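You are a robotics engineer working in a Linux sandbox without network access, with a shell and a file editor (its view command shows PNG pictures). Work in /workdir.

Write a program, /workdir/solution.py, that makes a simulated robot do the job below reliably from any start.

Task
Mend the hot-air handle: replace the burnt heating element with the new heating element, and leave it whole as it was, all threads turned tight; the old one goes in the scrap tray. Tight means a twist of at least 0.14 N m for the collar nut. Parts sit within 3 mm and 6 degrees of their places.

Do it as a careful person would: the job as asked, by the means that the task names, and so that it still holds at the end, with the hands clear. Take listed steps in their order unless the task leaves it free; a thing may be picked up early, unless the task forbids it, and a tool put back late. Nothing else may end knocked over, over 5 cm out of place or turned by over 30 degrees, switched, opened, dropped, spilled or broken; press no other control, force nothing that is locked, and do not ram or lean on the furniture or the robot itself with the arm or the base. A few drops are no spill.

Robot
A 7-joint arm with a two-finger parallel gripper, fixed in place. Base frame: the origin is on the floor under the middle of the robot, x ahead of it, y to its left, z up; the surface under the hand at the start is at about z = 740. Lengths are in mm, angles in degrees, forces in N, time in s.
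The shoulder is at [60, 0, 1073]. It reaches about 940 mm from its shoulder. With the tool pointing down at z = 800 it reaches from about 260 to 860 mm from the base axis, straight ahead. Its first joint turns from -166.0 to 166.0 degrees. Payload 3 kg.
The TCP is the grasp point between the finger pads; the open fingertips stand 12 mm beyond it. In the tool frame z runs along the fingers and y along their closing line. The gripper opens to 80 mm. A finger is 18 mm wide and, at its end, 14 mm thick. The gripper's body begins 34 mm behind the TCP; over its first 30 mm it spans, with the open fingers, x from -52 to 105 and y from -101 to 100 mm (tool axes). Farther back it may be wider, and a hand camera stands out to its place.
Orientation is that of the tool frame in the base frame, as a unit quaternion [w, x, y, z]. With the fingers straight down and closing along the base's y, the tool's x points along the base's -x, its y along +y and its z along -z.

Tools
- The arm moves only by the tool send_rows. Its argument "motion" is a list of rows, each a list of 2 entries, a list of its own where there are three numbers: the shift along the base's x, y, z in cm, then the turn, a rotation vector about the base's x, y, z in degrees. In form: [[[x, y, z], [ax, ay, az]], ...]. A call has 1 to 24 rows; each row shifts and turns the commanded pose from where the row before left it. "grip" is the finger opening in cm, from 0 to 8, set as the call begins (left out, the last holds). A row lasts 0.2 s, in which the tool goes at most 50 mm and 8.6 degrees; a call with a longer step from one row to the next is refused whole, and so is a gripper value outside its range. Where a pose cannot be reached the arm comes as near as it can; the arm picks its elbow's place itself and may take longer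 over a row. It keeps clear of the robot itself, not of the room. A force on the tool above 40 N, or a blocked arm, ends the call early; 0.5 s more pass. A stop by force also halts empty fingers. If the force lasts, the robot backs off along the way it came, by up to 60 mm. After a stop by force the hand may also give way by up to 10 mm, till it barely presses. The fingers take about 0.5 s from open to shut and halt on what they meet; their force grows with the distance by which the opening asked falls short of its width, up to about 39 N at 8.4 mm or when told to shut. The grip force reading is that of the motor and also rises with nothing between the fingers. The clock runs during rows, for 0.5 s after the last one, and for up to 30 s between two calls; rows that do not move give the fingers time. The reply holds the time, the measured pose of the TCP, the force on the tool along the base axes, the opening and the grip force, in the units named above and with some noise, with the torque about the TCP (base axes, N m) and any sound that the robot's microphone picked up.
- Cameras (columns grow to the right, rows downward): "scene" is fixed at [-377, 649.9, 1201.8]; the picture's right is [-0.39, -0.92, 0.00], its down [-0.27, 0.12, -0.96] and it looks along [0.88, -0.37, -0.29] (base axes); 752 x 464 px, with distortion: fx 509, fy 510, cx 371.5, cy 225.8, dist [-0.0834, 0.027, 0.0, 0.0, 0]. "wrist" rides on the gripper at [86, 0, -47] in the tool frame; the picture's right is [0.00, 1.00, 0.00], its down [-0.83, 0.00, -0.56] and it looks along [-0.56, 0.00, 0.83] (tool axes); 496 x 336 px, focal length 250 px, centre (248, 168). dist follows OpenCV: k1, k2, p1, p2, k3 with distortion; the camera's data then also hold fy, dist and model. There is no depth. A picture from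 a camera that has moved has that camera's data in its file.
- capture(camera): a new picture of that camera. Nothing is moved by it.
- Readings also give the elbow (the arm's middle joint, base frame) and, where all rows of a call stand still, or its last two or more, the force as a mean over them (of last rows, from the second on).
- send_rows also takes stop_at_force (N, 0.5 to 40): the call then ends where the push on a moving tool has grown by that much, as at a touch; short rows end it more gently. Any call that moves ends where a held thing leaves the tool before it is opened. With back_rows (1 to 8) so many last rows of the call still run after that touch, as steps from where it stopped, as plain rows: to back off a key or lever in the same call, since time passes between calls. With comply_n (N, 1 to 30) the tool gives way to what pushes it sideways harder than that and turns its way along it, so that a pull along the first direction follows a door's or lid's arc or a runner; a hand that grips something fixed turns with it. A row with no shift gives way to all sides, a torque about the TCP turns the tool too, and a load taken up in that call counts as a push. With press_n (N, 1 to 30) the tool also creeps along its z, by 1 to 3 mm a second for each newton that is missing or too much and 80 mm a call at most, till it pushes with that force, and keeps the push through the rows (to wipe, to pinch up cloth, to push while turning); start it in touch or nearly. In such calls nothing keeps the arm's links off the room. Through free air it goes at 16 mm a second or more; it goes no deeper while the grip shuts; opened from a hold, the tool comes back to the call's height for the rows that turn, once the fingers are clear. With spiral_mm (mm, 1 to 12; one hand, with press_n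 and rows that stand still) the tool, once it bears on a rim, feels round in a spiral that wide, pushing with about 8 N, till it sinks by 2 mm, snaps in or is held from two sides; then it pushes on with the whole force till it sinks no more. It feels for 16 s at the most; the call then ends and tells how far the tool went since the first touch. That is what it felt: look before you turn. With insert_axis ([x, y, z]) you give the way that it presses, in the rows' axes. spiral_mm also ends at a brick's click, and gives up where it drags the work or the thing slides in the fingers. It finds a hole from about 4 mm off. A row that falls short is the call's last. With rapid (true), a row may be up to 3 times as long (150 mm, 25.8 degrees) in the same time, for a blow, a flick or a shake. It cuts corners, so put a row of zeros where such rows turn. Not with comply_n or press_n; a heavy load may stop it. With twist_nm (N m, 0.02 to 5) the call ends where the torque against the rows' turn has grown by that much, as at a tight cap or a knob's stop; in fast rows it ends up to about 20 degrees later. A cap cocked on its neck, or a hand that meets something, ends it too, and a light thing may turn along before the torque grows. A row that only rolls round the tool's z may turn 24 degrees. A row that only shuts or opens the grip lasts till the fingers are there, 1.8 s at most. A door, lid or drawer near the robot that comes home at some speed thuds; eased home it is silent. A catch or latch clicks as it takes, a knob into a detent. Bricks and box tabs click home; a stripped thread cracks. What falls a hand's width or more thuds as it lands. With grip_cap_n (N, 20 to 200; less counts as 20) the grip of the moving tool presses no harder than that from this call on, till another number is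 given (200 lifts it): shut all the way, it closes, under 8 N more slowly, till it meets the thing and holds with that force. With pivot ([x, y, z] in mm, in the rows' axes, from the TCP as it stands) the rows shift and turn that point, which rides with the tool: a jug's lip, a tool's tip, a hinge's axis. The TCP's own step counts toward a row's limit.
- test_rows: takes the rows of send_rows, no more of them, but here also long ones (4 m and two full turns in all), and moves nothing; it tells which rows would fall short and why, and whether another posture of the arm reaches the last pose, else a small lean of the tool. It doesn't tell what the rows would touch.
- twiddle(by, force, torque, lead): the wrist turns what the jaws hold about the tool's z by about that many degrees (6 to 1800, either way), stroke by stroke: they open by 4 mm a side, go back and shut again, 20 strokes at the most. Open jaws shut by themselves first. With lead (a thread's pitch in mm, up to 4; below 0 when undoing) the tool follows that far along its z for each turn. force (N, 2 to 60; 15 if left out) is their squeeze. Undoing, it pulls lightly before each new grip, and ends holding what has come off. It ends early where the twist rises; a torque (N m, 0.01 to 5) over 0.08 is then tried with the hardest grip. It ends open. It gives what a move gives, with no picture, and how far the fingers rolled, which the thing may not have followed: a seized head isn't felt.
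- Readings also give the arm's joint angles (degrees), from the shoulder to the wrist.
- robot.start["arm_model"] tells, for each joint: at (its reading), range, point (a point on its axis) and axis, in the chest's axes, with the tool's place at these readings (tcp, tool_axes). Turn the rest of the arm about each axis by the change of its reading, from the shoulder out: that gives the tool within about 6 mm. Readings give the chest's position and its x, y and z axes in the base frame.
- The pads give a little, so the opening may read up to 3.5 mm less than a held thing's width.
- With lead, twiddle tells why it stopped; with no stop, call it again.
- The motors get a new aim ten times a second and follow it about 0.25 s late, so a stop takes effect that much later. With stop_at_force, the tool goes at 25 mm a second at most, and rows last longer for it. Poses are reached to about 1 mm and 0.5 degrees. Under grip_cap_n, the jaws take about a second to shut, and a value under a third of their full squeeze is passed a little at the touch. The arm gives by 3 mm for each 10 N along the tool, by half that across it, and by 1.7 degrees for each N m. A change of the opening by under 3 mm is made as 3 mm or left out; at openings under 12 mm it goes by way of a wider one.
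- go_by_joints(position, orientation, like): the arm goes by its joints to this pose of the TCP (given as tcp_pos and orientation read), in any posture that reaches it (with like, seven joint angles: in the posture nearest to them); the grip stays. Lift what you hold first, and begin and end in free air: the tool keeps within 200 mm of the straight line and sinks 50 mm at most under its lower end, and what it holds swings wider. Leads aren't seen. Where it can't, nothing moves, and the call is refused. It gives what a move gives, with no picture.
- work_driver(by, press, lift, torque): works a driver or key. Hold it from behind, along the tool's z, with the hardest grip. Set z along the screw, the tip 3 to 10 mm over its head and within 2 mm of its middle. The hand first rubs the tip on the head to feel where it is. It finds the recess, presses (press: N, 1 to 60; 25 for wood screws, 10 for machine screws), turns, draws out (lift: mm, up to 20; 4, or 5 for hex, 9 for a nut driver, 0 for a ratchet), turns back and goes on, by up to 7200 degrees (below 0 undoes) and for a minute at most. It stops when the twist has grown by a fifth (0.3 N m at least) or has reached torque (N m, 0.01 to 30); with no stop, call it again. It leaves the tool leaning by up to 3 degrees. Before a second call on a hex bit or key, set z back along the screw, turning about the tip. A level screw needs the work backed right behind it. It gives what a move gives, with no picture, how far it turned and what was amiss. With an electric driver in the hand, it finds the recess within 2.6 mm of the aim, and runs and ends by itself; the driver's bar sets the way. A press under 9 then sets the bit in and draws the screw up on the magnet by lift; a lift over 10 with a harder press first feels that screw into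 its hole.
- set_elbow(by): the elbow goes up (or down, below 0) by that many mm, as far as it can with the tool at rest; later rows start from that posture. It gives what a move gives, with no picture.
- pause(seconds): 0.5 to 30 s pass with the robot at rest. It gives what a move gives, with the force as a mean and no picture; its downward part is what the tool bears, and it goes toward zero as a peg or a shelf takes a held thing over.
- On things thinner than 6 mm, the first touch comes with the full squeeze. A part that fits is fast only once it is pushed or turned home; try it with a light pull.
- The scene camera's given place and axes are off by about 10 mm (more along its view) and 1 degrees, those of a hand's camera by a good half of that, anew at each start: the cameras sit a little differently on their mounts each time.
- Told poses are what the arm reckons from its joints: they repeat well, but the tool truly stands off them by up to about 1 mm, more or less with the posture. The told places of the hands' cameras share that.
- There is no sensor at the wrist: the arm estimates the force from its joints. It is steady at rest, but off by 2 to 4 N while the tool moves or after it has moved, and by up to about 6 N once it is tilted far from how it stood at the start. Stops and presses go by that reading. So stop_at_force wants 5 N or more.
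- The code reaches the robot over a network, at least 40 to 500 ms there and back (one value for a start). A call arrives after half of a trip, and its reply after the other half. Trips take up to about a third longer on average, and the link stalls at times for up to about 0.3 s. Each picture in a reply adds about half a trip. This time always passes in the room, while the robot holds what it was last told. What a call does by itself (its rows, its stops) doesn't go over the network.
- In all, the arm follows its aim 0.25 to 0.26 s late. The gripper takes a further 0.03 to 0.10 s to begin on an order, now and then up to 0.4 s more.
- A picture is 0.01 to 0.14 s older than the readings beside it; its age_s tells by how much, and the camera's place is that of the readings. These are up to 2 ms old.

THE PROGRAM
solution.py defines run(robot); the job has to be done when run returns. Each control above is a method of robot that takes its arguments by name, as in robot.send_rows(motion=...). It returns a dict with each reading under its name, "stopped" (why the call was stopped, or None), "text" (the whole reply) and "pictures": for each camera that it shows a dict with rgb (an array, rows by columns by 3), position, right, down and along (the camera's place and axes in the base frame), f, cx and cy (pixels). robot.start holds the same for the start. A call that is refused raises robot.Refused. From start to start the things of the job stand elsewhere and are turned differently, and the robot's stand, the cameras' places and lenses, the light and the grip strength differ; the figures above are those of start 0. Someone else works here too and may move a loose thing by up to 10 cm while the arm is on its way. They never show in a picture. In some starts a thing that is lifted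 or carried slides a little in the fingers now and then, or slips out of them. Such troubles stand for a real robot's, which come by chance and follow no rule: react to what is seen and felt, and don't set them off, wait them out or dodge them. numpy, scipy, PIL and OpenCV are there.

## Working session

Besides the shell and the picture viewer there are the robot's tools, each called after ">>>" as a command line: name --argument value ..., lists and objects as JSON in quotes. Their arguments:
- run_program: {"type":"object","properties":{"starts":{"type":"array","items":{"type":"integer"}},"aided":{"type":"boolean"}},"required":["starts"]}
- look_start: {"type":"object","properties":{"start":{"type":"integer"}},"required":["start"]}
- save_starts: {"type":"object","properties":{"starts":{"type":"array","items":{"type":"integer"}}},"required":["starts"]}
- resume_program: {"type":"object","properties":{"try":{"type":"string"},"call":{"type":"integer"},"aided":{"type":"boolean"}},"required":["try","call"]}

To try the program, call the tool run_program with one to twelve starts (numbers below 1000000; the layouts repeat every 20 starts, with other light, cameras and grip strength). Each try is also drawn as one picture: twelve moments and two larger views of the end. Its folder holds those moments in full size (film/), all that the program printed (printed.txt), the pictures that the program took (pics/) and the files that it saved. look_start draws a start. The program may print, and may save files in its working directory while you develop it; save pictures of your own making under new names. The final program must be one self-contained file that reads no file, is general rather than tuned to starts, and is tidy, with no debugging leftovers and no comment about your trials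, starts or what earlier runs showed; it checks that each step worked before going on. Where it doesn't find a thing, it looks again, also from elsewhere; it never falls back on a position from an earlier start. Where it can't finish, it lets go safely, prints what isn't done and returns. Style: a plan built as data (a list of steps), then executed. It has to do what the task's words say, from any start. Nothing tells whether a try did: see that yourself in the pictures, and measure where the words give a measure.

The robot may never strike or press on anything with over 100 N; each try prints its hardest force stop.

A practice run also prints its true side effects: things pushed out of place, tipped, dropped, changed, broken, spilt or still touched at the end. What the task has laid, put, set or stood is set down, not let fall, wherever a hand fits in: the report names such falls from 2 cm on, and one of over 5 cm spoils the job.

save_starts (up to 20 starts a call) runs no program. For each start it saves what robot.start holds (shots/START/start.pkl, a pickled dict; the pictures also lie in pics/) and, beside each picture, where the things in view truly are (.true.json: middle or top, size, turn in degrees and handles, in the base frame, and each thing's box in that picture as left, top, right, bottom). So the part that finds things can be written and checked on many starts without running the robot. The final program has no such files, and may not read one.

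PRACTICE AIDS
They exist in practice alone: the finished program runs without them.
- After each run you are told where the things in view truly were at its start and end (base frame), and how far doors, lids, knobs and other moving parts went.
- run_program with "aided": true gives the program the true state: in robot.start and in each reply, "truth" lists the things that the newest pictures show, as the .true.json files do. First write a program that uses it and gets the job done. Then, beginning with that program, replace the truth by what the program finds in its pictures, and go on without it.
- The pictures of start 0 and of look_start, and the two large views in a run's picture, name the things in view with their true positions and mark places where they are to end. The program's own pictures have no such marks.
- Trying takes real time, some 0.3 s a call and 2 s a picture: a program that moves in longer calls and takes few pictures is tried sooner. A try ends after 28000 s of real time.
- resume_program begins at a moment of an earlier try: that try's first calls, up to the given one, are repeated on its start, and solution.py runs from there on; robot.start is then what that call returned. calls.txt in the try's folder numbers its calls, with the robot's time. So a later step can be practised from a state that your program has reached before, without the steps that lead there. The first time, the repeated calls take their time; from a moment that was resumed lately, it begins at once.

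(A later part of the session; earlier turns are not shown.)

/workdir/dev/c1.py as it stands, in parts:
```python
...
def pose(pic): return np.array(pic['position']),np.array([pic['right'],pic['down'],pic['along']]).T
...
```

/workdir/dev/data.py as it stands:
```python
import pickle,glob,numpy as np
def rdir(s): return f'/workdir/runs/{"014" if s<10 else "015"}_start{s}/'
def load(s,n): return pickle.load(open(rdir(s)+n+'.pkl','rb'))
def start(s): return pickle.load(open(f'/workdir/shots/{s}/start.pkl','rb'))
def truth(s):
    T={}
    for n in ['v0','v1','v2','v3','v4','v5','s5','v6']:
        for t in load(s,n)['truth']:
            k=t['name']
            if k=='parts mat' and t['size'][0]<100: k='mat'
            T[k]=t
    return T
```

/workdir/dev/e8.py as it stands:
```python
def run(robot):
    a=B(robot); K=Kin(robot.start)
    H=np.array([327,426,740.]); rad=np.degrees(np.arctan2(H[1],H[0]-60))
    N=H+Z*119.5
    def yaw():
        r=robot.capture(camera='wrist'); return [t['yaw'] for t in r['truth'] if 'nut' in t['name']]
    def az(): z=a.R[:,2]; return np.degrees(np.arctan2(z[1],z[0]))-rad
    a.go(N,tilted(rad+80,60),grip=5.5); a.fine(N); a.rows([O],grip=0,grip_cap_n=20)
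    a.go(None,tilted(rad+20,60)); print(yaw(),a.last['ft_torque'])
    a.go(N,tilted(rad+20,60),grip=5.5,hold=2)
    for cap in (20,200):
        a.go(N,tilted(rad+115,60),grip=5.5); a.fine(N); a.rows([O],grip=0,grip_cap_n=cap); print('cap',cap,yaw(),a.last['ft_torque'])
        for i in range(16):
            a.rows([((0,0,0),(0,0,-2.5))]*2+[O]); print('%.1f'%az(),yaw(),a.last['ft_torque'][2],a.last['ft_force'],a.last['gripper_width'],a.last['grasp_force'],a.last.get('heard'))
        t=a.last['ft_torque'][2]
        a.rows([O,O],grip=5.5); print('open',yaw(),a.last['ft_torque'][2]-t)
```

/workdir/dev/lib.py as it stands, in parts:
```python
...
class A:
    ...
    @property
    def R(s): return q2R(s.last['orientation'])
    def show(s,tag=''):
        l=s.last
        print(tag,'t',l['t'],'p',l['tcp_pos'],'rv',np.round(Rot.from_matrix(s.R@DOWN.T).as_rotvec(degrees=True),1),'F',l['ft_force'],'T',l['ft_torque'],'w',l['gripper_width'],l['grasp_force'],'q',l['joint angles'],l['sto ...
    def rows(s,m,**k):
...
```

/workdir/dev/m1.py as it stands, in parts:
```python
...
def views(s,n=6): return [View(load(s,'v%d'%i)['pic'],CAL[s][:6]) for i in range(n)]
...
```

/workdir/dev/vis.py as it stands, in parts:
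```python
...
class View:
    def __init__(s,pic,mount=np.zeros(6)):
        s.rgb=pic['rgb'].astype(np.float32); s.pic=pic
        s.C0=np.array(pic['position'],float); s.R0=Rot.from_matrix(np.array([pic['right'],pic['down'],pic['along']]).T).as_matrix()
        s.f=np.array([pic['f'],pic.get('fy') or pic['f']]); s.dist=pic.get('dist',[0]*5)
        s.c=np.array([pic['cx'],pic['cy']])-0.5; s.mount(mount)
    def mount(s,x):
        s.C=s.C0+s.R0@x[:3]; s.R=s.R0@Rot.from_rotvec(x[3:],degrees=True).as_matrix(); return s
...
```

```bash
mkdir -p /workdir/src && cd /workdir/src && cat > p1.py <<'E'
"""Replace the burnt heating element of a hot-air handle.

Lengths are in mm, angles in degrees, forces in N. A pose of the hand is
[x, y, z, yaw, tilt]: the wrist camera faces the heading `yaw`, and the fingers
lean from straight down toward that heading by `tilt`.
"""
import itertools
import warnings
from collections import namedtuple

import cv2
import numpy as np
from scipy.ndimage import distance_transform_edt, map_coordinates
from scipy.optimize import least_squares
from scipy.spatial.transform import Rotation

UP = np.array([0.0, 0.0, 1.0])
TABLE = 740.0
TRAVEL_HEIGHT = 1070.0

# The handle, as heights above the floor and radii.
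PLATE_TOP, PLATE_HALF = TABLE + 6.8, 47.7
SHOULDER = TABLE + 118.0
SOCKET_TOP = TABLE + 121.0
NUT_TOP, NUT_RADIUS, NUT_PITCH = TABLE + 125.0, 18.8, 1.5
NOZZLE_TOP, BORE_RADIUS = TABLE + 194.0, 3.85

# The heating element: a ceramic body with two pins at its foot.
BODY_LENGTH, BODY_RADIUS = 48.0, 7.5
PIN_LENGTH, PIN_OFFSET = 7.0, 4.0

TRAY_HALF, TRAY_TOP, TRAY_FLOOR = np.array([60.0, 42.5]), TABLE + 28.0, TABLE + 4.0
CARD_SLOPE, CARD_TOP = 60.0, TABLE + 270.0


class Trouble(Exception):
    """A step could not be done."""


# ---------------------------------------------------------------- geometry

def unit(vector):
    vector = np.asarray(vector, float)
    return vector / np.linalg.norm(vector, axis=-1, keepdims=True)


def rotation(vector):
    """The matrix of a rotation vector in degrees."""
    return cv2.Rodrigues(np.radians(np.asarray(vector, float)))[0]


def turn_between(start, goal):
    """The rotation vector in degrees that takes one frame to another."""
    return Rotation.from_matrix(goal @ start.T).as_rotvec(degrees=True)


def heading(yaw, rise=0.0):
    yaw, rise = np.radians(yaw), np.radians(rise)
    return np.array([np.cos(yaw) * np.cos(rise), np.sin(yaw) * np.cos(rise), np.sin(rise)])


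def bearing(vector):
    return np.degrees(np.arctan2(vector[1], vector[0]))


def wrap(angle, period=360.0):
    return (angle + period / 2) % period - period / 2


def at_height(point, z):
    return np.array([point[0], point[1], z], float)


def make_pose(point, yaw, tilt=0.0):
    return np.array([*point, yaw, tilt], float)


def moved(pose, shift=(0, 0, 0), yaw=0.0, tilt=0.0):
    return pose + make_pose(shift, yaw, tilt)


def tool_axes(pose):
    """The tool's x, y and z axes as columns."""
    y, z = heading(pose[3] + 90), heading(pose[3], pose[4] - 90)
    return np.column_stack([heading(pose[3] + 180, -pose[4]), y, z])


def steps_between(start, goal, step, turn_step):
    """Evenly spaced poses after `start`, up to and including `goal`."""
    way = goal - start
    count = max(np.linalg.norm(way[:3]) / step, np.linalg.norm(way[3:]) / turn_step, 1)
    return np.linspace(start, goal, int(np.ceil(count - 1e-6)) + 1)[1:]


def lattice(*ranges):
    return np.array(list(itertools.product(*ranges)), float)


def square_grid(centre, reach, step):
    line = np.arange(-reach, reach + step / 2, step)
    return lattice(line, line, [0]) + centre


class Kinematics:
    """The arm's joints, from the model given at the start."""

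    def __init__(self, start):
        model = start["arm_model"]
        chest, origin = np.array(start["chest axes"]).T, np.array(start["chest position"])
        self.zero = np.array(model["at"])
        self.low, self.high = np.array(model["range"]).T
        self.points = np.array(model["point"]) @ chest.T + origin
        self.axes = unit(np.array(model["axis"]) @ chest.T)
        self.tcp = chest @ model["tcp"] + origin
        self.tool = Rotation.from_matrix(chest @ np.array(model["tool_axes"]).T).as_matrix()
        self.shoulder = self.points[1]

    def forward(self, joints):
        """The TCP, the tool's axes, and a point and the axis of every joint."""
        turn, shift, points, axes = np.eye(3), np.zeros(3), [], []
        for point, axis, angle in zip(self.points, self.axes, joints - self.zero):
            points.append(turn @ point + shift)
            axes.append(turn @ axis)
            turn = turn @ rotation(axis * angle)
            shift = points[-1] - turn @ point
        return turn @ self.tcp + shift, turn @ self.tool, np.array(points), np.array(axes)

    def solve(self, pose, joints, rounds=8):
        """The joints nearest to the given ones that reach the pose, or None."""
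        goal = tool_axes(pose)
        for _ in range(rounds):
            tcp, tool, points, axes = self.forward(joints)
            error = np.r_[(pose[:3] - tcp) / 300, cv2.Rodrigues(goal @ tool.T)[0].ravel()]
            if np.linalg.norm(error) < 0.003:
                return joints
            jacobian = np.vstack([np.cross(axes, tcp - points).T / 300, axes.T])
            change = np.degrees(jacobian.T @ np.linalg.solve(jacobian @ jacobian.T + 1e-4 * np.eye(6), error))
            joints = np.clip(joints + change * min(1, 15 / np.abs(change).max()), self.low, self.high)
        return None

    def upright_posture(self, pose):
        """Elbow-up joints for a pose with the fingers straight down, or None."""
        facing = bearing(pose[:3] - self.shoulder)
        middle = (self.low[6] + self.high[6]) / 2
        roll = middle + wrap(facing - pose[3] - middle)
        return self.solve(pose, np.array([facing, 0, 0, 110, 0, 80, roll]), 40)

    def margin(self, joints):
        """How far the joint that is nearest to its end still is from it."""
        return np.minimum(joints - self.low, self.high - joints).min()

    def links(self, joints):
        """Balls (centres, radii) that cover the forearm and the wrist."""
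        tcp, tool, points, _ = self.forward(joints)
        centres = np.vstack([np.linspace(points[3], points[4], 6), tcp - np.outer([150, 205], tool[:, 2])])
        return centres, np.array([80, 80, 80, 90, 90, 80, 70, 65])


E
cat > p2.py <<'E'
# ---------------------------------------------------------------- pictures

# A piece of outline: points, their tangents, their outward directions, and the
# weights of R, G and B in which the inside exceeds the outside (None: any change).
Outline = namedtuple("Outline", "points tangents outward gain")
DARKER, BLUER = (-0.33, -0.33, -0.33), (0, 0, 1)


class View:
    """A picture with its camera; `mount` corrects the camera's told place."""

    def __init__(self, picture, mount=np.zeros(6)):
        self.rgb = picture["rgb"].astype(np.float32)
        self.told_place = np.array(picture["position"], float)
        self.told_axes = Rotation.from_matrix(np.column_stack([picture[k] for k in ("right", "down", "along")])).as_matrix()
        self.focal = np.array([picture["f"], picture.get("fy", picture["f"])])
        self.centre = np.array([picture["cx"], picture["cy"]]) - 0.5
        self.distortion = picture.get("dist", (0, 0))
        self.remount(mount)

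    def remount(self, mount):
        self.place = self.told_place + self.told_axes @ mount[:3]
        self.axes = self.told_axes @ rotation(mount[3:])

    def pixels(self, points):
        local = (points - self.place) @ self.axes
        flat = local[..., :2] / np.maximum(local[..., 2:], 1e-3)
        square = np.minimum((flat ** 2).sum(-1, keepdims=True), 4)
        return flat * (1 + self.distortion[0] * square + self.distortion[1] * square ** 2) * self.focal + self.centre

    def sample(self, pixels, image=None):
        """Colours at sub-pixel places; NaN outside the picture."""
        image = self.rgb if image is None else image
        count = pixels.size // 2
        sheet = np.resize(pixels.astype(np.float32), (-(-count // 1024), 1024, 2))
        found = cv2.remap(image, sheet, None, cv2.INTER_LINEAR, borderValue=(np.nan,) * 4)
        return found.reshape(-1, 3)[:count].reshape(pixels.shape[:-1] + (3,))

    def colours(self, points, image=None):
        return self.sample(self.pixels(points), image)

    def facing(self, centre, axis):
        """Two directions across an axis: toward the camera, and sideways."""
        toward = self.place - centre
        toward = unit(toward - axis * (toward @ axis))
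        return toward, np.cross(axis, toward)

    def flanks(self, centre, axis, span, radius, gain, count=10):
        """Both sides of a cylinder's silhouette."""
        toward, side = self.facing(centre, axis)
        sine = min(radius / ((self.place - centre) @ toward), 0.9)
        outward = np.repeat([sign * side * np.sqrt(1 - sine ** 2) + sine * toward for sign in (1, -1)], count, 0)
        spine = np.tile(centre + np.outer(np.linspace(*span, count), axis), (2, 1))
        return Outline(spine + radius * outward, np.tile(axis, (2 * count, 1)), outward, gain)

    def rim(self, centre, axis, radius, span, gain, outward=None, count=12):
        """An arc of a circle; its angle 0 is the point nearest to the camera."""
        toward, side = self.facing(centre, axis)
        angles = np.radians(np.linspace(*span, count))[:, None]
        radial = np.cos(angles) * toward + np.sin(angles) * side
        outward = radial if outward is None else np.tile(outward, (count, 1))
        return Outline(centre + radius * radial, np.cross(axis, radial), outward, gain)

    def edges(self, outline, reach):
        """The strongest edge across each outline point: pixel, normal and weight."""
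        here = self.pixels(outline.points)
        along = unit(self.pixels(outline.points + 0.3 * outline.tangents) - here)
        normal = along[:, ::-1] * [1, -1]
        normal[((self.pixels(outline.points + 0.3 * outline.outward) - here) * normal).sum(1) < 0] *= -1
        offsets = np.arange(-reach - 1, reach + 1.01, 0.25)
        across = here[:, None] + offsets[:, None] * normal[:, None]
        profile = np.mean([self.sample(across + k * along[:, None]) for k in (-1, 0, 1)], 0)
        drop, offsets = profile[:, :-6] - profile[:, 6:], offsets[3:-3]
        strength = np.linalg.norm(drop, axis=2) / 1.7 if outline.gain is None else drop @ outline.gain
        inside = np.isfinite(strength).all(1)
        strength = np.nan_to_num(strength)
        peak, best = strength.max(1), offsets[strength.argmax(1)]
        mass = np.maximum(strength - 0.6 * peak[:, None], 0) * (np.abs(offsets - best[:, None]) < 1.6)
        offset = mass @ offsets / np.maximum(mass.sum(1), 1e-6)
        weight = inside * (np.abs(best) < reach) * np.clip(peak / 15 - 0.3, 0, 1)
        return here + normal * offset[:, None], normal, weight


def fit_outlines(views, model, guess, spread, reaches=(6, 4, 2)):
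    """Fit parameters so that model(view, parameters) lies on the views' edges.

    Returns the parameters and the share of the outline that found its edge.
    """
    guess = values = np.array(guess, float)
    for reach in reaches:
        seen = [[view.edges(outline, reach) for outline in model(view, values)] for view in views]

        def misses(trial):
            return np.concatenate([weight * ((view.pixels(outline.points) - pixel) * normal).sum(1)
                                   for view, edges in zip(views, seen)
                                   for outline, (pixel, normal, weight) in zip(model(view, trial), edges)])

        scale = reach / 6
        values = guess + spread * least_squares(
            lambda change: np.r_[misses(guess + spread * change), scale * change],
            (values - guess) / spread, loss="cauchy", f_scale=scale, max_nfev=15).x
    weights = np.concatenate([weight for edges in seen for _, _, weight in edges])
    return values, np.mean(np.abs(misses(values)) < 0.8 * weights)


def spot_handle(view, places):
    """The place that looks most like a black grip on a pale plate, or None."""
    toward = unit((view.place - places) * [1, 1, 0])[:, None]
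    side, image = np.cross(UP, toward), cv2.GaussianBlur(view.rgb, (0, 0), 0.8)

    def colours(local):
        return view.colours(places[:, None] + toward * local[:, :1] + side * local[:, 1:2] + UP * local[:, 2:], image) + 4

    def front_arc(radius, height, span):
        return np.array([radius * heading(angle) + UP * height for angle in range(-span, span + 1, 20)])

    grip = colours(lattice([12], [-9, 0, 9], range(44, 116, 10)))
    beside = colours(lattice([0], [-29, 29], range(55, 116, 15)))
    plate = colours(np.vstack([front_arc(37, 6, 100), front_arc(27, 18, 40)]))
    white = np.log(np.median(plate, 1))
    table = np.log(colours(front_arc(78, 0, 100))) - white[:, None]
    dark = np.percentile(grip.max(2), 85, axis=1)
    evidence = np.nan_to_num([np.log(np.percentile(plate.min(2), 15, axis=1) / dark) / 0.7,
                              np.log(np.percentile(beside.max(2), 30, axis=1) / dark) / 0.4,
                              np.percentile(np.ptp(table, axis=2), 30, axis=1) / 0.4,
                              (0.6 - np.ptp(white, axis=1)) / 0.25], nan=-1)
    score = np.minimum(evidence, 1).min(0) + 0.1 * np.minimum(evidence, 2).mean(0)
    return places[score.argmax()] if score.max() > 0.85 else None


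def calibrate(views, place):
    """Fit the camera's mount, the handle's place and its plate's yaw together."""
    ring = np.arange(0, 360, 5)
    corners = sum(np.nansum(view.colours(at_height(place, PLATE_TOP) + 57 * np.array([heading(a) for a in ring]))[:, 2]
                            * np.exp(4j * np.radians(ring))) for view in views)
    yaw = np.degrees(np.angle(corners)) / 4 + 45

    def model(view, values):
        view.remount(values[:6])
        axis = values[6:8]
        outlines = [view.rim(at_height(axis, NOZZLE_TOP), UP, BORE_RADIUS, (0, 330), DARKER),
                    view.flanks(at_height(axis, NUT_TOP), UP, (-16, -6), NUT_RADIUS, DARKER, 4)]
        for side in (0, 90, 180, 270):
            if (view.told_place - place) @ heading(yaw + side) < PLATE_HALF + 8:
                outward, along = heading(values[8] + side), heading(values[8] + side + 90)
                points = at_height(axis, PLATE_TOP) + PLATE_HALF * outward + np.outer(np.linspace(-42, 42, 16), along)
                outlines.append(Outline(points, np.tile(along, (16, 1)), np.tile(outward, (16, 1)), BLUER))
        return outlines

    values, share = fit_outlines(views, model, [0] * 6 + [*place[:2], yaw],
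                                 np.array([5, 5, 10, 0.6, 0.6, 0.6, 8, 8, 8]), (12, 8, 5, 3, 2))
    return values[:6], at_height(values[6:8], TABLE), values[8], share


E
cat > p3.py <<'E'
# ---------------------------------------------------------------- the bench

def prism(outside, top):
    """A distance function for a shape with the given footprint, up to a height."""
    def distance(points):
        across, above = outside(points[:, :2]), points[:, 2] - top
        return np.hypot(np.maximum(across, 0), np.maximum(above, 0)) + np.minimum(np.maximum(across, above), 0)
    return distance


def disc(centre, radius):
    return lambda xy: np.linalg.norm(xy - centre[:2], axis=-1) - radius


def rectangle(centre, yaw, half):
    axes = np.array([heading(yaw)[:2], heading(yaw + 90)[:2]]).T

    def outside(xy):
        beyond = np.abs((xy - centre[:2]) @ axes) - half
        return np.linalg.norm(np.maximum(beyond, 0), axis=-1) + np.minimum(beyond.max(-1), 0)
    return outside


def opened(mask, size):
    return cv2.morphologyEx(mask.astype(np.uint8), cv2.MORPH_OPEN, np.ones((size, size))) > 0


class Bench:
    """A map of the table round the handle, and what the hand must keep clear of."""

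    CELL, FIRST, SHAPE = 2.0, np.array([-260.0, -300.0]), (280, 330)

    def __init__(self, handle, yaw):
        self.handle, self.yaw = handle, yaw
        self.axes = np.array([heading(yaw), heading(yaw + 90)])
        self.local = np.stack(np.indices(self.SHAPE), -1) * self.CELL + self.FIRST
        self.cells = handle + self.local @ self.axes
        self.plate = rectangle(handle, yaw, PLATE_HALF + 0.5)
        self.obstacles = {"plate": prism(self.plate, PLATE_TOP), "stand": prism(disc(handle, 28), TABLE + 42),
                          "grip": prism(disc(handle, 21), SOCKET_TOP + 6)}
        self.posts = {}
        self.tray = self.element = None

    def stand(self, name, place, radius, top):
        """Note an upright part."""
        self.posts[name] = (place, radius, top)
        self.obstacles[name] = prism(disc(place, radius), top)

    def take(self, name):
        self.posts.pop(name, None)
        self.obstacles.pop(name, None)

    def clearance(self, points, ignore=()):
        return np.min([distance(points) for name, distance in self.obstacles.items() if name not in ignore], 0)

    def white(self, view):
        """The colour of the handle's plate in this view."""
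        return np.nanmedian(view.colours(view.rim(at_height(self.handle, PLATE_TOP), UP, 38, (-100, 100), None).points), 0)

    def top_view(self, view, height):
        """The picture laid on a level plane, white-balanced; NaN where it is hidden."""
        image = cv2.GaussianBlur(view.rgb, (0, 0), 0.6) / self.white(view)
        image[228:] = np.nan
        hidden = np.zeros(image.shape[:2], np.uint8)
        for place, radius, top in [(self.handle, 26, SOCKET_TOP + 6), *self.posts.values()]:
            hull = [view.rim(at_height(place, z), UP, radius + 2, (0, 330), None).points for z in (TABLE, top + 2)]
            cv2.fillConvexPoly(hidden, cv2.convexHull(view.pixels(np.vstack(hull)).clip(-2e3, 2e3).astype(np.int32)), 1)
        image[hidden > 0] = np.nan
        return view.colours(self.cells + UP * (height - TABLE), image)

    def blobs(self, mask):
        """The rectangle round each patch of a mask: centre, yaw of its long side, length, width, fill."""
        count, labels = cv2.connectedComponents(mask.astype(np.uint8))
        for label in range(1, count):
            points = self.cells[labels == label][:, :2]
            centre, size, angle = cv2.minAreaRect(points.astype(np.float32))
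            length, width = max(size) + self.CELL / 2, min(size) + self.CELL / 2
            yield (at_height(centre, TABLE), angle + 90 * (size[1] > size[0]), length, width,
                   len(points) * self.CELL ** 2 / (length * width))

    def update(self, views):
        """Map the card, the tray, the mat, the lying element and all else from these views."""
        xy = self.cells[..., :2]
        mosaic = np.nanmedian([self.top_view(view, TABLE + 5) for view in views], 0)
        red, green, blue = np.moveaxis(mosaic, -1, 0)
        pale = (mosaic.min(-1) > 0.74 * mosaic.max(-1)) & (green > 0.4)
        wood = (red > green) & (red < 1.6 * green) & (blue > 0.5 * green) & (blue < 0.9 * green)
        cloth = (red < 0.8 * green) & (red > 0.4 * green) & (blue < green) & (blue > 0.6 * green)
        known = self.map_card(pale) | (self.plate(xy) < 2)
        known |= self.map_tray(views) | self.map_mat((red > 2 * green) & (blue > 0.5 * green))
        known |= self.map_element(opened(pale & ~known, 3))
        for place, radius, _ in self.posts.values():
            known |= disc(place, radius + 20)(xy) < 0
        clutter = opened(~(wood | cloth | known), 5)
        self.obstacles["clutter"] = prism(self.distance_to(clutter), TABLE + 30)
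        self.obstacles["beyond"] = prism(lambda points: 300 + (points - self.handle[:2]) @ self.axes[1, :2], TABLE + 90)
        self.unsupported = self.distance_to(clutter | opened(~np.isfinite(red), 12) | (self.local[..., 0] < -215))

    def distance_to(self, mask):
        field = (distance_transform_edt(~mask) - 0.5) * self.CELL

        def outside(xy):
            cells = ((xy - self.handle[:2]) @ self.axes[:, :2].T - self.FIRST) / self.CELL
            return map_coordinates(field, cells.T, order=1, mode="nearest")
        return outside

    def map_card(self, pale):
        """The instruction card leans back from a foot line behind the handle."""
        lines = lattice(range(90, 285, 2), np.linspace(-0.16, 0.16, 33))
        across = np.arange(-200.0, 140.0, 6)
        ahead = lines[:, :1] + lines[:, 1:] * across

        def share(offset):
            cells = (np.stack(np.broadcast_arrays(ahead + offset, across), -1) - self.FIRST) / self.CELL
            return map_coordinates(pale.astype(float), np.moveaxis(cells, -1, 0), order=1).mean(1)

        step = share(3) + share(9) - share(-3) - share(-9)
        if step.max() < 0.7:
            raise Trouble("the instruction card was not seen")
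        distance, slant = lines[step.argmax()]
        back = unit(self.axes[0] - slant * self.axes[1])
        foot = self.handle + self.axes[0] * distance
        normal = heading(bearing(back) + 180, 90 - CARD_SLOPE)
        self.obstacles["card"] = lambda points: np.maximum((points - foot) @ normal - 3, points[:, 2] - CARD_TOP)
        return (self.cells - foot) @ back > -5

    def map_tray(self, views):
        """The tray's rim is where all views see yellow at its height."""
        layers = np.array([self.top_view(view, TRAY_TOP) for view in views])
        yellow = is_yellow(layers).sum(0) > 0.7 * np.isfinite(layers[..., 0]).sum(0)
        self.tray = None
        for centre, yaw, length, width, fill in self.blobs(opened(yellow, 2)):
            if np.abs([length, width] - 2 * TRAY_HALF).max() < 14 and fill > 0.5:
                self.tray = (centre, yaw)
                outside = rectangle(centre, yaw, TRAY_HALF)
                self.obstacles["tray"] = prism(lambda xy: np.abs(outside(xy) + 2) - 3, TRAY_TOP + 1)
                self.obstacles["tray floor"] = prism(outside, TRAY_FLOOR)
                return outside(self.cells[..., :2]) < 10
        return np.zeros(self.SHAPE, bool)

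    def map_mat(self, red):
        """The small red mat has a cup at its middle."""
        self.take("mat")
        self.take("cup")
        for centre, yaw, length, width, fill in self.blobs(opened(red, 3)):
            if 52 < width <= length < 76 and fill > 0.6:
                outside = rectangle(centre, yaw, 32.0)
                self.obstacles["mat"] = prism(outside, TABLE + 4)
                self.obstacles["cup"] = prism(disc(centre, 13), TABLE + 25)
                return outside(self.cells[..., :2]) < 3
        return np.zeros(self.SHAPE, bool)

    def map_element(self, pale):
        """The new element is the one small pale bar on the table."""
        self.element = None
        self.take("element")
        bars = [(abs(length - BODY_LENGTH) / 2 + abs(width - 2 * BODY_RADIUS), centre, yaw)
                for centre, yaw, length, width, fill in self.blobs(pale)
                if 32 < length < 62 and 8 < width < 25 and fill > 0.6 and centre @ self.axes[1] > self.handle @ self.axes[1] - 170]
        if not bars:
            return np.zeros(self.SHAPE, bool)
        _, centre, yaw = min(bars, key=lambda bar: bar[0])
        self.lay_element(centre + UP * BODY_RADIUS, yaw)
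        return rectangle(centre, yaw, np.array([34.0, 13.0]))(self.cells[..., :2]) < 0

    def lay_element(self, centre, yaw):
        self.element = (centre, yaw)
        self.obstacles["element"] = prism(rectangle(centre, yaw, np.array([32.0, 9.0])), centre[2] + 10)


def is_yellow(colours):
    red, green, blue = np.moveaxis(colours, -1, 0)
    return (blue < 0.42 * green) & (red > green) & (red < 1.8 * green)


E
cd /workdir/dev && cat > m2.py <<'E'
import sys,pickle; sys.path.insert(0,'/workdir/dev')
from data import *
from vis import sheet
exec(''.join(open(f'/workdir/src/p{i}.py').read() for i in (1,2,3)))
warnings.simplefilter('ignore'); np.set_printoptions(precision=1,suppress=True,linewidth=200)
def mk(s):
    T=truth(s); V=[View(load(s,'v%d'%i)['pic']) for i in range(6)]
    H=at_height(T['steel barrel']['centre'],TABLE)
    p=spot_handle(V[0],square_grid(H+[20,-15,0],90,3))
    m,H,yaw,sh=calibrate(V,p); rad=bearing(H-[60,0,0])
    b=Bench(H,rad+wrap(yaw-rad,90)); b.stand('stack',H,12,NOZZLE_TOP); b.update(V)
    return T,V,b,sh
def draw(b,V):
    m=np.nan_to_num(np.nanmedian([b.top_view(v,745) for v in V],0)*170).clip(0,255).astype(np.uint8)[:,:,::-1].copy()
    for z,c in ((741,(255,255,0)),(760,(255,0,255))):
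        d=b.clearance((b.cells+UP*(z-740)).reshape(-1,3)).reshape(b.SHAPE)<0.1
        cv2.drawContours(m,cv2.findContours(d.astype(np.uint8),cv2.RETR_LIST,cv2.CHAIN_APPROX_NONE)[0],-1,c,1)
    return m[::-1,::-1]
if __name__=='__main__':
  ims=[]
  for s in range(20):
    T,V,b,sh=mk(s); e=T['new heating element']; t=T['scrap tray']
    print(s,round(sh,2),b.handle[:2]-T['steel barrel']['centre'][:2],round(wrap(b.yaw-T['steel barrel']['yaw']-90),1),'el',b.element and (b.element[0]-e['centre'],round(wrap(b.element[1]-e['yaw']-90,180))),'tray',b.tray and (b.tray[0][:2]-t['centre'][:2],round(wrap(b.tray[1]-t['yaw']-90,180))),'mat' in b.obstacles)
    ims.append(draw(b,V))
  sheet(ims,'m0.png',5)
E
time python m2.py
```

```text
0 0.81 [ 0.1 -0.9] -0.1 el (array([-0.5, -1.4,  0.5]), 0) tray (array([-0.3, -0.5]), 1) True
1 0.85 [-0.5  0. ] 0.0 el None tray (array([-1.8,  1.7]), 0) True
2 0.85 [-0.4 -0.2] -0.0 el (array([4.5, 0.1, 0.5]), 1) tray (array([-1.2,  0.2]), 0) True
3 0.83 [0.5 0.1] -0.2 el (array([5.4, 5.2, 0.5]), -3) tray (array([0.4, 1. ]), 1) True
4 0.83 [ 0.7 -0.2] -0.0 el (array([-1.6,  4.8, -0.5]), 1) tray (array([-1. ,  1.1]), 0) True
5 0.85 [0.  0.1] 0.1 el (array([ 4.5,  1.2, -1.5]), -4) tray (array([-0.9,  1. ]), 0) True
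6 0.83 [-0.3 -0.2] -0.0 el (array([-0.8,  2. ,  0.5]), 0) tray (array([-0.6,  0.8]), 0) True
7 0.85 [-0.1  0.1] -0.1 el (array([-0.1,  2.1, -0.5]), 1) tray (array([1., 2.]), 0) True
8 0.82 [-0.5 -0.3] -0.1 el (array([ 1.2, -5.7,  0.5]), -2) tray (array([-0.6,  1.2]), 0) True
9 0.88 [0.1 0.4] -0.0 el (array([ 2.9, -1.6,  0.5]), -3) tray (array([-1.2,  2.6]), 0) True
10 0.84 [-1.4  0.3] 0.1 el None tray (array([-1.1,  2.1]), -1) True
11 0.82 [-0.3  0.5] -0.0 el (array([-0.1,  0.2,  0.5]), 0) tray (array([-1.6,  0.7]), -1) True
12 0.85 [ 0.6 -0.8] 0.0 el (array([-3.1,  3.5,  0.5]), 0) tray (array([-1. ,  1.4]), -1) True
13 0.82 [-0.2  1. ] 0.1 el (array([-0.2,  8.8,  0.5]), 1) tray (array([-4.1,  2.4]), 0) True
14 0.83 [0.  0.6] 0.1 el (array([-4.9,  1.5,  0.5]), 0) tray (array([-1.9,  2.5]), 0) True
15 0.82 [ 0.3 -1.2] -0.1 el (array([-3.3, -5.9,  0.5]), 1) tray (array([ 1.7, -0.9]), 0) True
16 0.81 [-0.2 -0.9] -0.2 el (array([ 5.2, -2.9,  0.5]), 0) tray (array([-0.9, -0. ]), -1) True
17 0.81 [0.5 1.2] -0.1 el (array([-0.3, -0.3,  0.5]), -1) tray (array([-1.4,  2. ]), 0) True
18 0.83 [-0.3  0.2] -0.0 el (array([-1.1,  2.4,  0.5]), 0) tray (array([-3.2,  1.1]), -1) True
19 0.84 [-0.3 -0.3] -0.0 el (array([1.3, 9.8, 0.5]), -4) tray (array([-2.5,  1.2]), 0) True
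real	0m23.311s
user	0m22.845s
sys	0m0.392s
```

View /workdir/dev/m0.png

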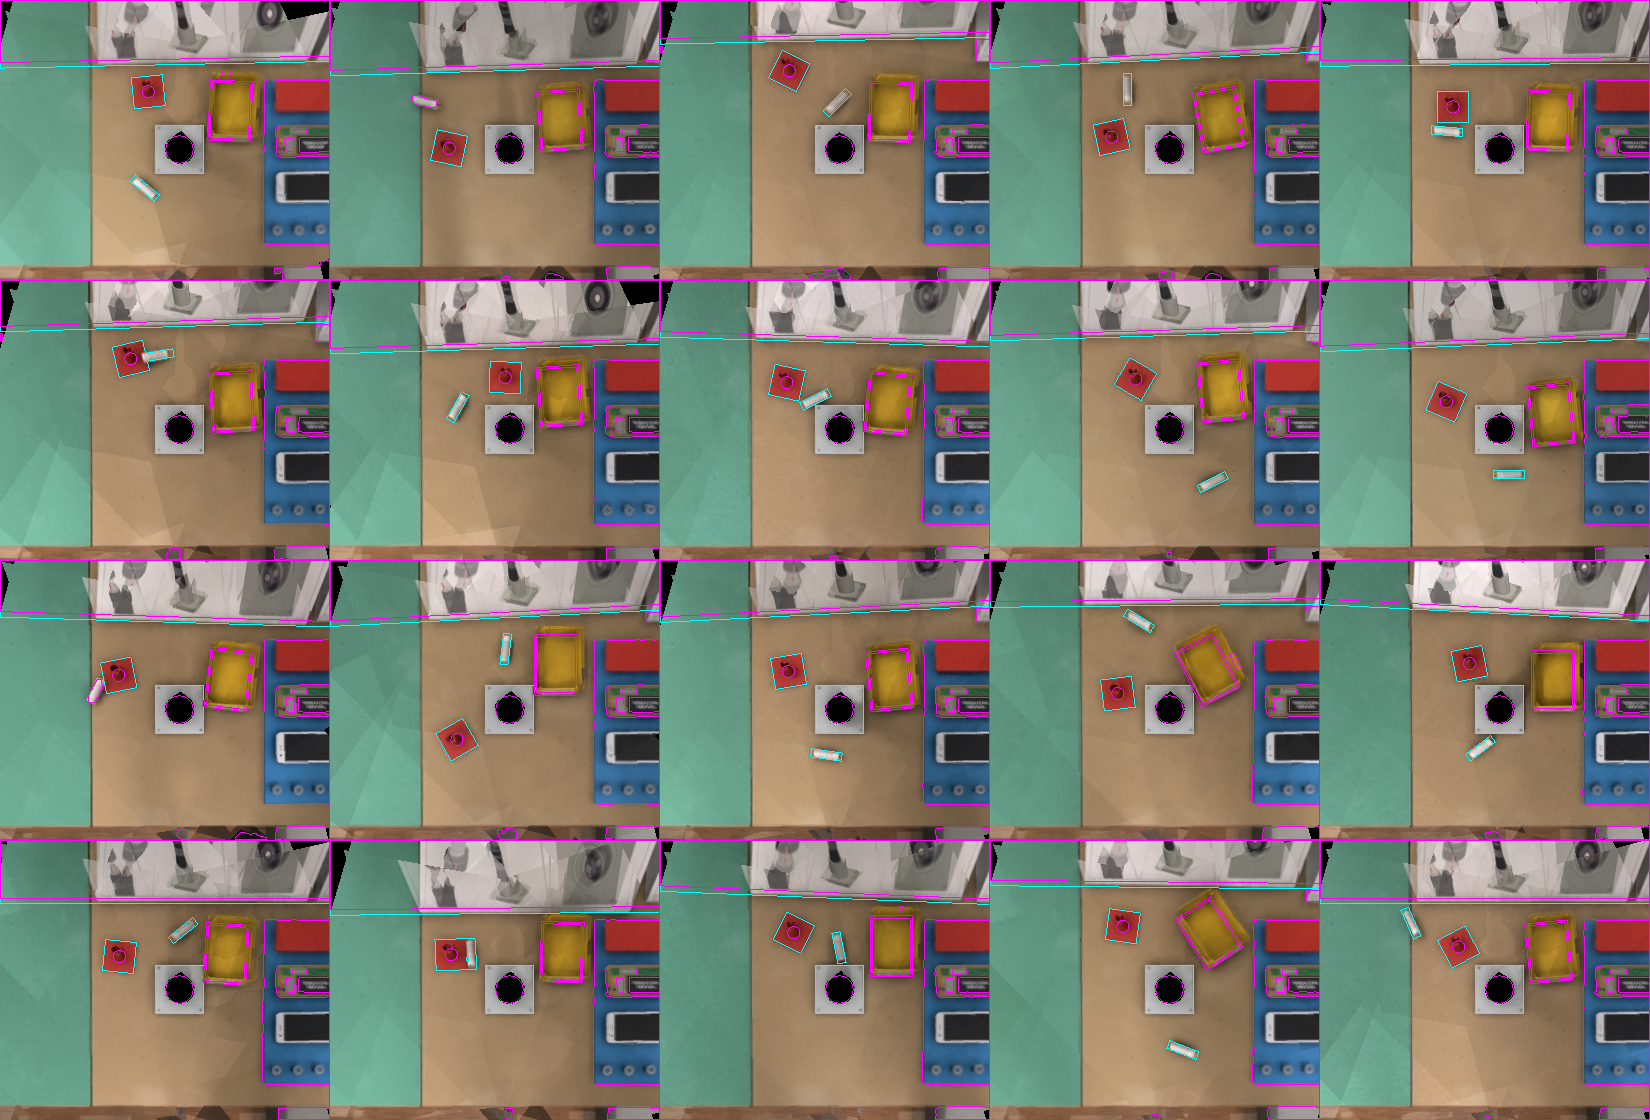

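```bash
cd /workdir/src && python - <<'E'
s=open('p3.py').read()
a=s.index('    def update(self, views):'); b=s.index('    def distance_to(self, mask):')
s=s[:a]+'''    def update(self, views):
        """Map the card, the tray, the mat, the lying element and all else from these views."""
        xy = self.cells[..., :2]
        mosaic = np.nanmedian([self.top_view(view, TABLE + 6) for view in views], 0)
        red, green, blue = np.moveaxis(mosaic, -1, 0)
        pale = (mosaic.min(-1) > 0.74 * mosaic.max(-1)) & (green > 0.4)
        tint = np.log(np.stack([red / green, blue / green], -1))
        wood = np.abs(tint - np.nanmedian(tint[np.abs(self.plate(xy) - 25) < 15], 0)).max(-1)
        cloth = (red < 0.8 * green) & (red > 0.4 * green) & (blue < green) & (blue > 0.6 * green)
        fixed = self.map_card(pale) | (self.plate(xy) < 2) | self.map_tray(views)
        known = fixed | (wood < 0.2) | cloth | self.map_mat((red > 2 * green) & (blue > 0.5 * green))
        for place, radius, _ in self.posts.values():
            known |= disc(place, radius + 20)(xy) < 0
        known |= self.map_element(pale & ~fixed, known)
        self.obstacles["clutter"] = prism(self.distance_to(opened(~known, 5)), TABLE + 30)
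        self.obstacles["beyond"] = prism(lambda xy: (xy - self.cells[0, 0, :2]) @ self.axes[1, :2], TABLE + 90)
        self.to_table_edge = self.distance_to(opened(~((wood < 0.08) | cloth) & (self.local[..., 0] < -120), 4))

'''+s[b:]
a=s.index('    def map_element(self, pale):'); b=s.index('    def lay_element')
s=s[:a]+'''    def map_element(self, pale, background):
        """The new element is the pale bar that has nothing but known things round it."""
        self.element = None
        self.take("element")
        window = (np.stack(np.indices((41, 41)), -1) - 20) * self.CELL
        bars = []
        for angle in np.arange(0, 180, 7.5):
            outside = rectangle(np.zeros(2), angle, np.array([BODY_LENGTH / 2, BODY_RADIUS]))(window)
            inner, outer = (cv2.filter2D(mask.astype(float), -1, zone / zone.sum(), borderType=cv2.BORDER_CONSTANT)
                            for mask, zone in ((pale, outside < -0.5), (background & ~pale, np.abs(outside - 8) < 4)))
            score = inner * outer
            bars.append((score.max(), angle, np.unravel_index(score.argmax(), self.SHAPE)))
        score, angle, cell = max(bars)
        if score < 0.45:
            return np.zeros(self.SHAPE, bool)
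        self.lay_element(self.cells[cell] + UP * BODY_RADIUS, self.yaw + angle)
        self.debug = score
        return rectangle(*self.element, np.array([34.0, 14.0]))(self.cells[..., :2]) < 0

'''+s[b:]
s=s.replace("return outside(self.cells[..., :2]) < 10","return outside(self.cells[..., :2]) < 8")
open('p3.py','w').write(s)
s=open('p1.py').read()
s=s.replace('''        self.low, self.high = np.array(model["range"]).T
''','''        self.low, self.high = np.array(model["range"]).T
        self.low[3] = max(self.low[3], 28)  # the elbow is stretched out at about this angle
''')
open('p1.py','w').write(s)
E
cat > p4.py <<'E'
# ---------------------------------------------------------------- the arm

CAMERA_PLACE, CAMERA_AXIS = np.array([86.0, 0.0, -47.0]), unit([-0.56, 0.0, 0.83])
JOINT_MARGIN = 7.0


def balls(points, radius):
    return np.column_stack([points, np.full(len(points), radius)])


def hand_balls(opening):
    """Balls [x, y, z, radius] in the tool frame that cover the hand."""
    finger = np.vstack([balls(lattice([-9, -3, 3, 9], [0, 7, 14], [12, 5, -2, -10]), 1.0),
                        balls(lattice([-10, 0, 10], [0, 10, 20], [-20]), 3.0),
                        balls(lattice([-10, 0, 10], [0, 14, 27], [-32]), 3.0)]) + [0, opening / 2, 0, 0]
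    along = np.linspace(-100, 100, 17)
    body = np.vstack([lattice([-24, 0, 24], along, [-34]), lattice([-32, 32], along, [-55, -78, -100]),
                      lattice([0], [-101, 101], [-55, -78, -100]), lattice([-52, -40], [-17, 0, 17], [-45, -66, -87]),
                      lattice([70, 88, 105], [-13, 13], [-36, -54, -72]), lattice([50, 70], [-10, 10], [-70, -110])])
    return np.vstack([finger, finger * [1, -1, 1, 1], balls(body, 5.0), [[0, 0, -120, 62]]])


class Arm:
    """Moves the hand along ways that are checked against the joints and the bench."""

    def __init__(self, robot):
        self.robot, self.kinematics = robot, Kinematics(robot.start)
        self.reading, self.sounds = robot.start, []
        self.bench, self.mount = None, np.zeros(6)
        self.pose = np.zeros(5)
        self.opening, self.load = 80.0, np.zeros((0, 4))
        self.take_over()

    # ---- readings

    def read(self, name):
        return np.array(self.reading[name], float)

    @property
    def tcp(self):
        return self.read("tcp_pos")

    @property
    def axes(self):
        return Rotation.from_quat(np.roll(self.read("orientation"), -1)).as_matrix()

    @property
    def width(self):
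        return self.reading["gripper_width"]

    @property
    def lift(self):
        """The upward force on the hand."""
        return self.reading["ft_force"][2]

    def take_over(self):
        """Aim at where the hand is."""
        self.aim, self.aim_axes = self.tcp, self.axes
        yaw = self.pose[3] + wrap(bearing(self.axes[:, 1]) - 90 - self.pose[3])
        self.pose = make_pose(self.tcp, yaw, np.degrees(np.arctan2(self.axes[:, 2] @ heading(yaw), -self.axes[2, 2])))

    def look(self, camera="wrist"):
        picture = self.robot.capture(camera=camera)["pictures"][camera]
        return View(picture, self.mount) if camera == "wrist" else View(picture)

    # ---- plain moves

    def send(self, rows, **options):
        """Run rows of [shift, turn]; returns False if they were stopped."""
        motion = [[[float(x) / 10 for x in row[:3]], [float(x) for x in row[3:]]] for row in rows]
        self.reading = self.robot.send_rows(motion=motion, **options)
        self.sounds.append(str(self.reading.get("heard") or ""))
        if self.reading["stopped"]:
            self.take_over()
        return not self.reading["stopped"]

    def row_to(self, point, axes):
        row = np.round(np.r_[point - self.aim, turn_between(self.aim_axes, axes)], 1)
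        self.aim, self.aim_axes = self.aim + row[:3], rotation(row[3:]) @ self.aim_axes
        return row

    def slide(self, goal, step=35.0, turn_step=7.0, **options):
        """Go straight to a pose; returns False if the hand was stopped on the way."""
        poses = list(steps_between(self.pose, goal, step, turn_step)) + [goal]
        for first in range(0, len(poses), 24):
            rows = [self.row_to(pose[:3], tool_axes(pose)) for pose in poses[first:first + 24]]
            self.pose = poses[first + len(rows) - 1].copy()
            if not self.send(rows, **options):
                return False
        return True

    def go(self, goal, step=35.0, **options):
        """Go straight to a pose where nothing should be in the way."""
        if not self.slide(goal, step, **options) or np.linalg.norm(self.tcp - goal[:3]) > 8:
            raise Trouble(f"the hand did not get where it was sent ({self.reading['stopped']})")

    def rise(self, height, step=15.0):
        self.go(moved(self.pose, UP * height), step)

    def trim(self, tolerance=0.25):
        """Take out what is left between the pose asked for and the pose read."""
        for _ in range(3):
            shift, turn = self.pose[:3] - self.tcp, turn_between(self.axes, tool_axes(self.pose))
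            if np.linalg.norm(shift) < tolerance and np.linalg.norm(turn) < 0.3:
                return
            self.send([self.row_to(self.aim + shift, rotation(turn) @ self.aim_axes), np.zeros(6)])

    def rest(self):
        self.send([np.zeros(6)] * 2)

    def open(self, opening):
        self.opening, self.load = opening, np.zeros((0, 4))
        self.send([np.zeros(6)], grip=opening / 10)

    def close(self, force):
        self.send([np.zeros(6)], grip=0, grip_cap_n=force)
        self.opening = self.width
        return self.width

    # ---- planned moves

    def room(self, pose, cover, ignore=(), joints=None):
        """The least gap between the bench and the given balls on the hand."""
        centres, radii = pose[:3] + cover[:, :3] @ tool_axes(pose).T, cover[:, 3]
        if joints is not None:
            link_centres, link_radii = self.kinematics.links(joints)
            centres, radii = np.vstack([centres, link_centres]), np.r_[radii, link_radii]
        gaps = centres[:, 2] - TABLE
        if self.bench is not None:
            gaps = np.minimum(gaps, self.bench.clearance(centres, ignore))
        return (gaps - radii).min()

    def track(self, joints, way, cover, ignore=(), spare=10.0):
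        """The joints at the end of a way, or None where it is blocked or out of reach."""
        for start, goal in zip(way, way[1:]):
            straight_up = goal[2] > start[2] and np.allclose(np.delete(goal - start, 2), 0)
            for pose in steps_between(start, goal, 20, 7):
                joints = self.kinematics.solve(pose, joints)
                if joints is None or self.kinematics.margin(joints) < JOINT_MARGIN:
                    return None
                needed = min(spare, 0.2 * np.linalg.norm(pose - way[0]), 0.2 * np.linalg.norm(pose - way[-1]))
                if not straight_up and self.room(pose, cover, ignore, joints) < needed:
                    return None
        return joints

    def find_way(self, start, joints, goal, cover):
        """The lowest way between two poses and the joints at its end, or None."""
        goal = make_pose(goal[:3], start[3] + wrap(goal[3] - start[3]), goal[4])
        low = min(start[2], goal[2])
        for height in sorted({min(low + lift, TRAVEL_HEIGHT) for lift in (0, 40, 90, 150, 220, 330)}):
            way = [start] + [moved(end, UP * (height - end[2])) for end in (start, goal) if end[2] < height] + [goal]
            end_joints = self.track(joints, way, cover)
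            if end_joints is not None:
                return way, end_joints
        return None

    def overhead(self, pose):
        """A pose with the fingers down, above everything and near the given one."""
        offset = (pose[:3] - self.kinematics.shoulder) * [1, 1, 0]
        point = self.kinematics.shoulder + unit(offset) * np.clip(np.linalg.norm(offset), 420, 680)
        return make_pose(at_height(point, TRAVEL_HEIGHT), pose[3])

    def entry(self, goal, cover):
        """An overhead pose with its joints from which the goal is reached, and the joints there; or None."""
        for twist in (0, 50, -50):
            top = moved(self.overhead(goal), yaw=twist)
            joints = self.kinematics.upright_posture(top)
            if joints is None or self.kinematics.margin(joints) < JOINT_MARGIN:
                continue
            end_joints = self.track(joints, [top, goal], cover[:1] * 0 - [0, 0, 0, 1e3])
            found = end_joints is not None and self.find_way(top, joints, goal, cover)
            if found:
                return top, joints, found[1]
        return None

    def travel(self, goal):
        """Go to a pose in free air, by way of a fresh posture overhead if need be."""
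        cover = np.vstack([hand_balls(self.opening), self.load])
        if self.follow(goal, cover):
            return
        entry = self.entry(goal, cover)
        if entry is None:
            raise Trouble("a place is out of the arm's reach")
        if self.pose[2] < TRAVEL_HEIGHT - 5 and not self.follow(self.overhead(self.pose), cover):
            self.rise(min(80, TRAVEL_HEIGHT - self.pose[2]))
            self.go(self.overhead(self.pose))
        self.change_posture(*entry[:2])
        if not self.follow(goal, cover):
            raise Trouble("no free way was found")

    def follow(self, goal, cover):
        found = self.find_way(self.pose, self.read("joint angles"), goal, cover)
        for pose in found[0][1:] if found else ():
            self.go(pose)
        return bool(found)

    def change_posture(self, pose, joints, halvings=2):
        quaternion = np.roll(Rotation.from_matrix(tool_axes(pose)).as_quat(), 1)
        try:
            self.reading = self.robot.go_by_joints(position=pose[:3].tolist(), orientation=quaternion.tolist(), like=joints.tolist())
        except self.robot.Refused as refusal:
            if not halvings:
                raise Trouble(f"the arm could not change its posture ({refusal})") from None
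            middle = (self.read("joint angles") + joints) / 2
            tcp, tool, _, _ = self.kinematics.forward(middle)
            self.change_posture(self.overhead(make_pose(tcp, bearing(tool[:, 1]) - 90)), middle, halvings - 1)
            return self.change_posture(pose, joints, halvings - 1)
        self.pose, self.aim, self.aim_axes = pose.copy(), pose[:3].copy(), tool_axes(pose)
        if self.reading["stopped"]:
            self.take_over()
            raise Trouble(f"the arm was stopped ({self.reading['stopped']})")

    def near(self, pose):
        """The same pose, with its yaw counted from the hand's."""
        return make_pose(pose[:3], self.pose[3] + wrap(pose[3] - self.pose[3]), pose[4])


E
cd ../dev && python - <<'E'
s=open('m2.py').read()
s=s.replace("'mat' in b.obstacles)","'mat' in b.obstacles,round(b.debug,2))")
s=s.replace("    return m[::-1,::-1]","    m[b.to_table_edge(b.cells.reshape(-1,3)[:,:2]).reshape(b.SHAPE)<0]=(0,0,255)\n    return m[::-1,::-1]")
open('m2.py','w').write(s)
E
python m2.py
```

```text
0 0.81 [ 0.1 -0.9] -0.1 el (array([-0.1, -2.8,  0.5]), 2) tray (array([-0.3, -0.5]), 1) True 1.0
1 0.85 [-0.5  0. ] 0.0 el (array([-2.9,  5.2,  0.5]), -1) tray (array([-1.8,  1.7]), 0) True 0.93
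2 0.85 [-0.4 -0.2] -0.0 el (array([5.2, 0.1, 0.5]), -7) tray (array([-1.2,  0.2]), 0) True 1.0
3 0.83 [0.5 0.1] -0.2 el (array([4. , 3.8, 0.5]), -3) tray (array([0.4, 1. ]), 1) True 1.0
4 0.83 [ 0.7 -0.2] -0.0 el (array([-1.3,  3.9, -0.5]), 6) tray (array([-1. ,  1.1]), 0) True 1.0
5 0.85 [0.  0.1] 0.1 el (array([-0.8,  3.3, -1.5]), -6) tray (array([-0.9,  1. ]), 0) True 1.0
6 0.83 [-0.3 -0.2] -0.0 el (array([-3.3,  0.8,  0.5]), -1) tray (array([-0.6,  0.8]), 0) True 1.0
7 0.85 [-0.1  0.1] -0.1 el (array([-0.1,  0.1, -0.5]), 4) tray (array([1., 2.]), 0) True 1.0
8 0.82 [-0.5 -0.3] -0.1 el (array([ 0.4, -3.1,  0.5]), 2) tray (array([-0.6,  1.2]), 0) True 1.0
9 0.88 [0.1 0.4] -0.0 el (array([ 2.1, -0.9,  0.5]), 4) tray (array([-1.2,  2.6]), 0) True 1.0
10 0.84 [-1.4  0.3] 0.1 el (array([-7.4,  2. , -2.5]), 0) tray (array([-1.1,  2.1]), -1) True 0.92
11 0.82 [-0.3  0.5] -0.0 el (array([-1.1,  0. ,  0.5]), 7) tray (array([-1.6,  0.7]), -1) True 1.0
12 0.85 [ 0.6 -0.8] 0.0 el (array([-3.8,  5.3,  0.5]), 1) tray (array([-1. ,  1.4]), -1) True 1.0
13 0.82 [-0.2  1. ] 0.1 el (array([-0.6,  7. ,  0.5]), 2) tray (array([-4.1,  2.4]), 0) True 0.98
14 0.83 [0.  0.6] 0.1 el (array([-2.1,  1.1,  0.5]), 1) tray (array([-1.9,  2.5]), 0) True 0.99
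15 0.82 [ 0.3 -1.2] -0.1 el (array([-3.9, -6.2,  0.5]), -1) tray (array([ 1.7, -0.9]), 0) True 1.0
16 0.81 [-0.2 -0.9] -0.2 el (array([ 4. , -2.2,  0.5]), 3) tray (array([-0.9, -0. ]), -1) True 0.98
17 0.81 [0.5 1.2] -0.1 el (array([-0.4, -1.9,  0.5]), 3) tray (array([-1.4,  2. ]), 0) True 1.0
18 0.83 [-0.3  0.2] -0.0 el (array([-0.8,  1.1,  0.5]), -2) tray (array([-3.2,  1.1]), -1) True 1.0
19 0.84 [-0.3 -0.3] -0.0 el (array([1.6, 8.5, 0.5]), -5) tray (array([-2.5,  1.2]), 0) True 0.91
```

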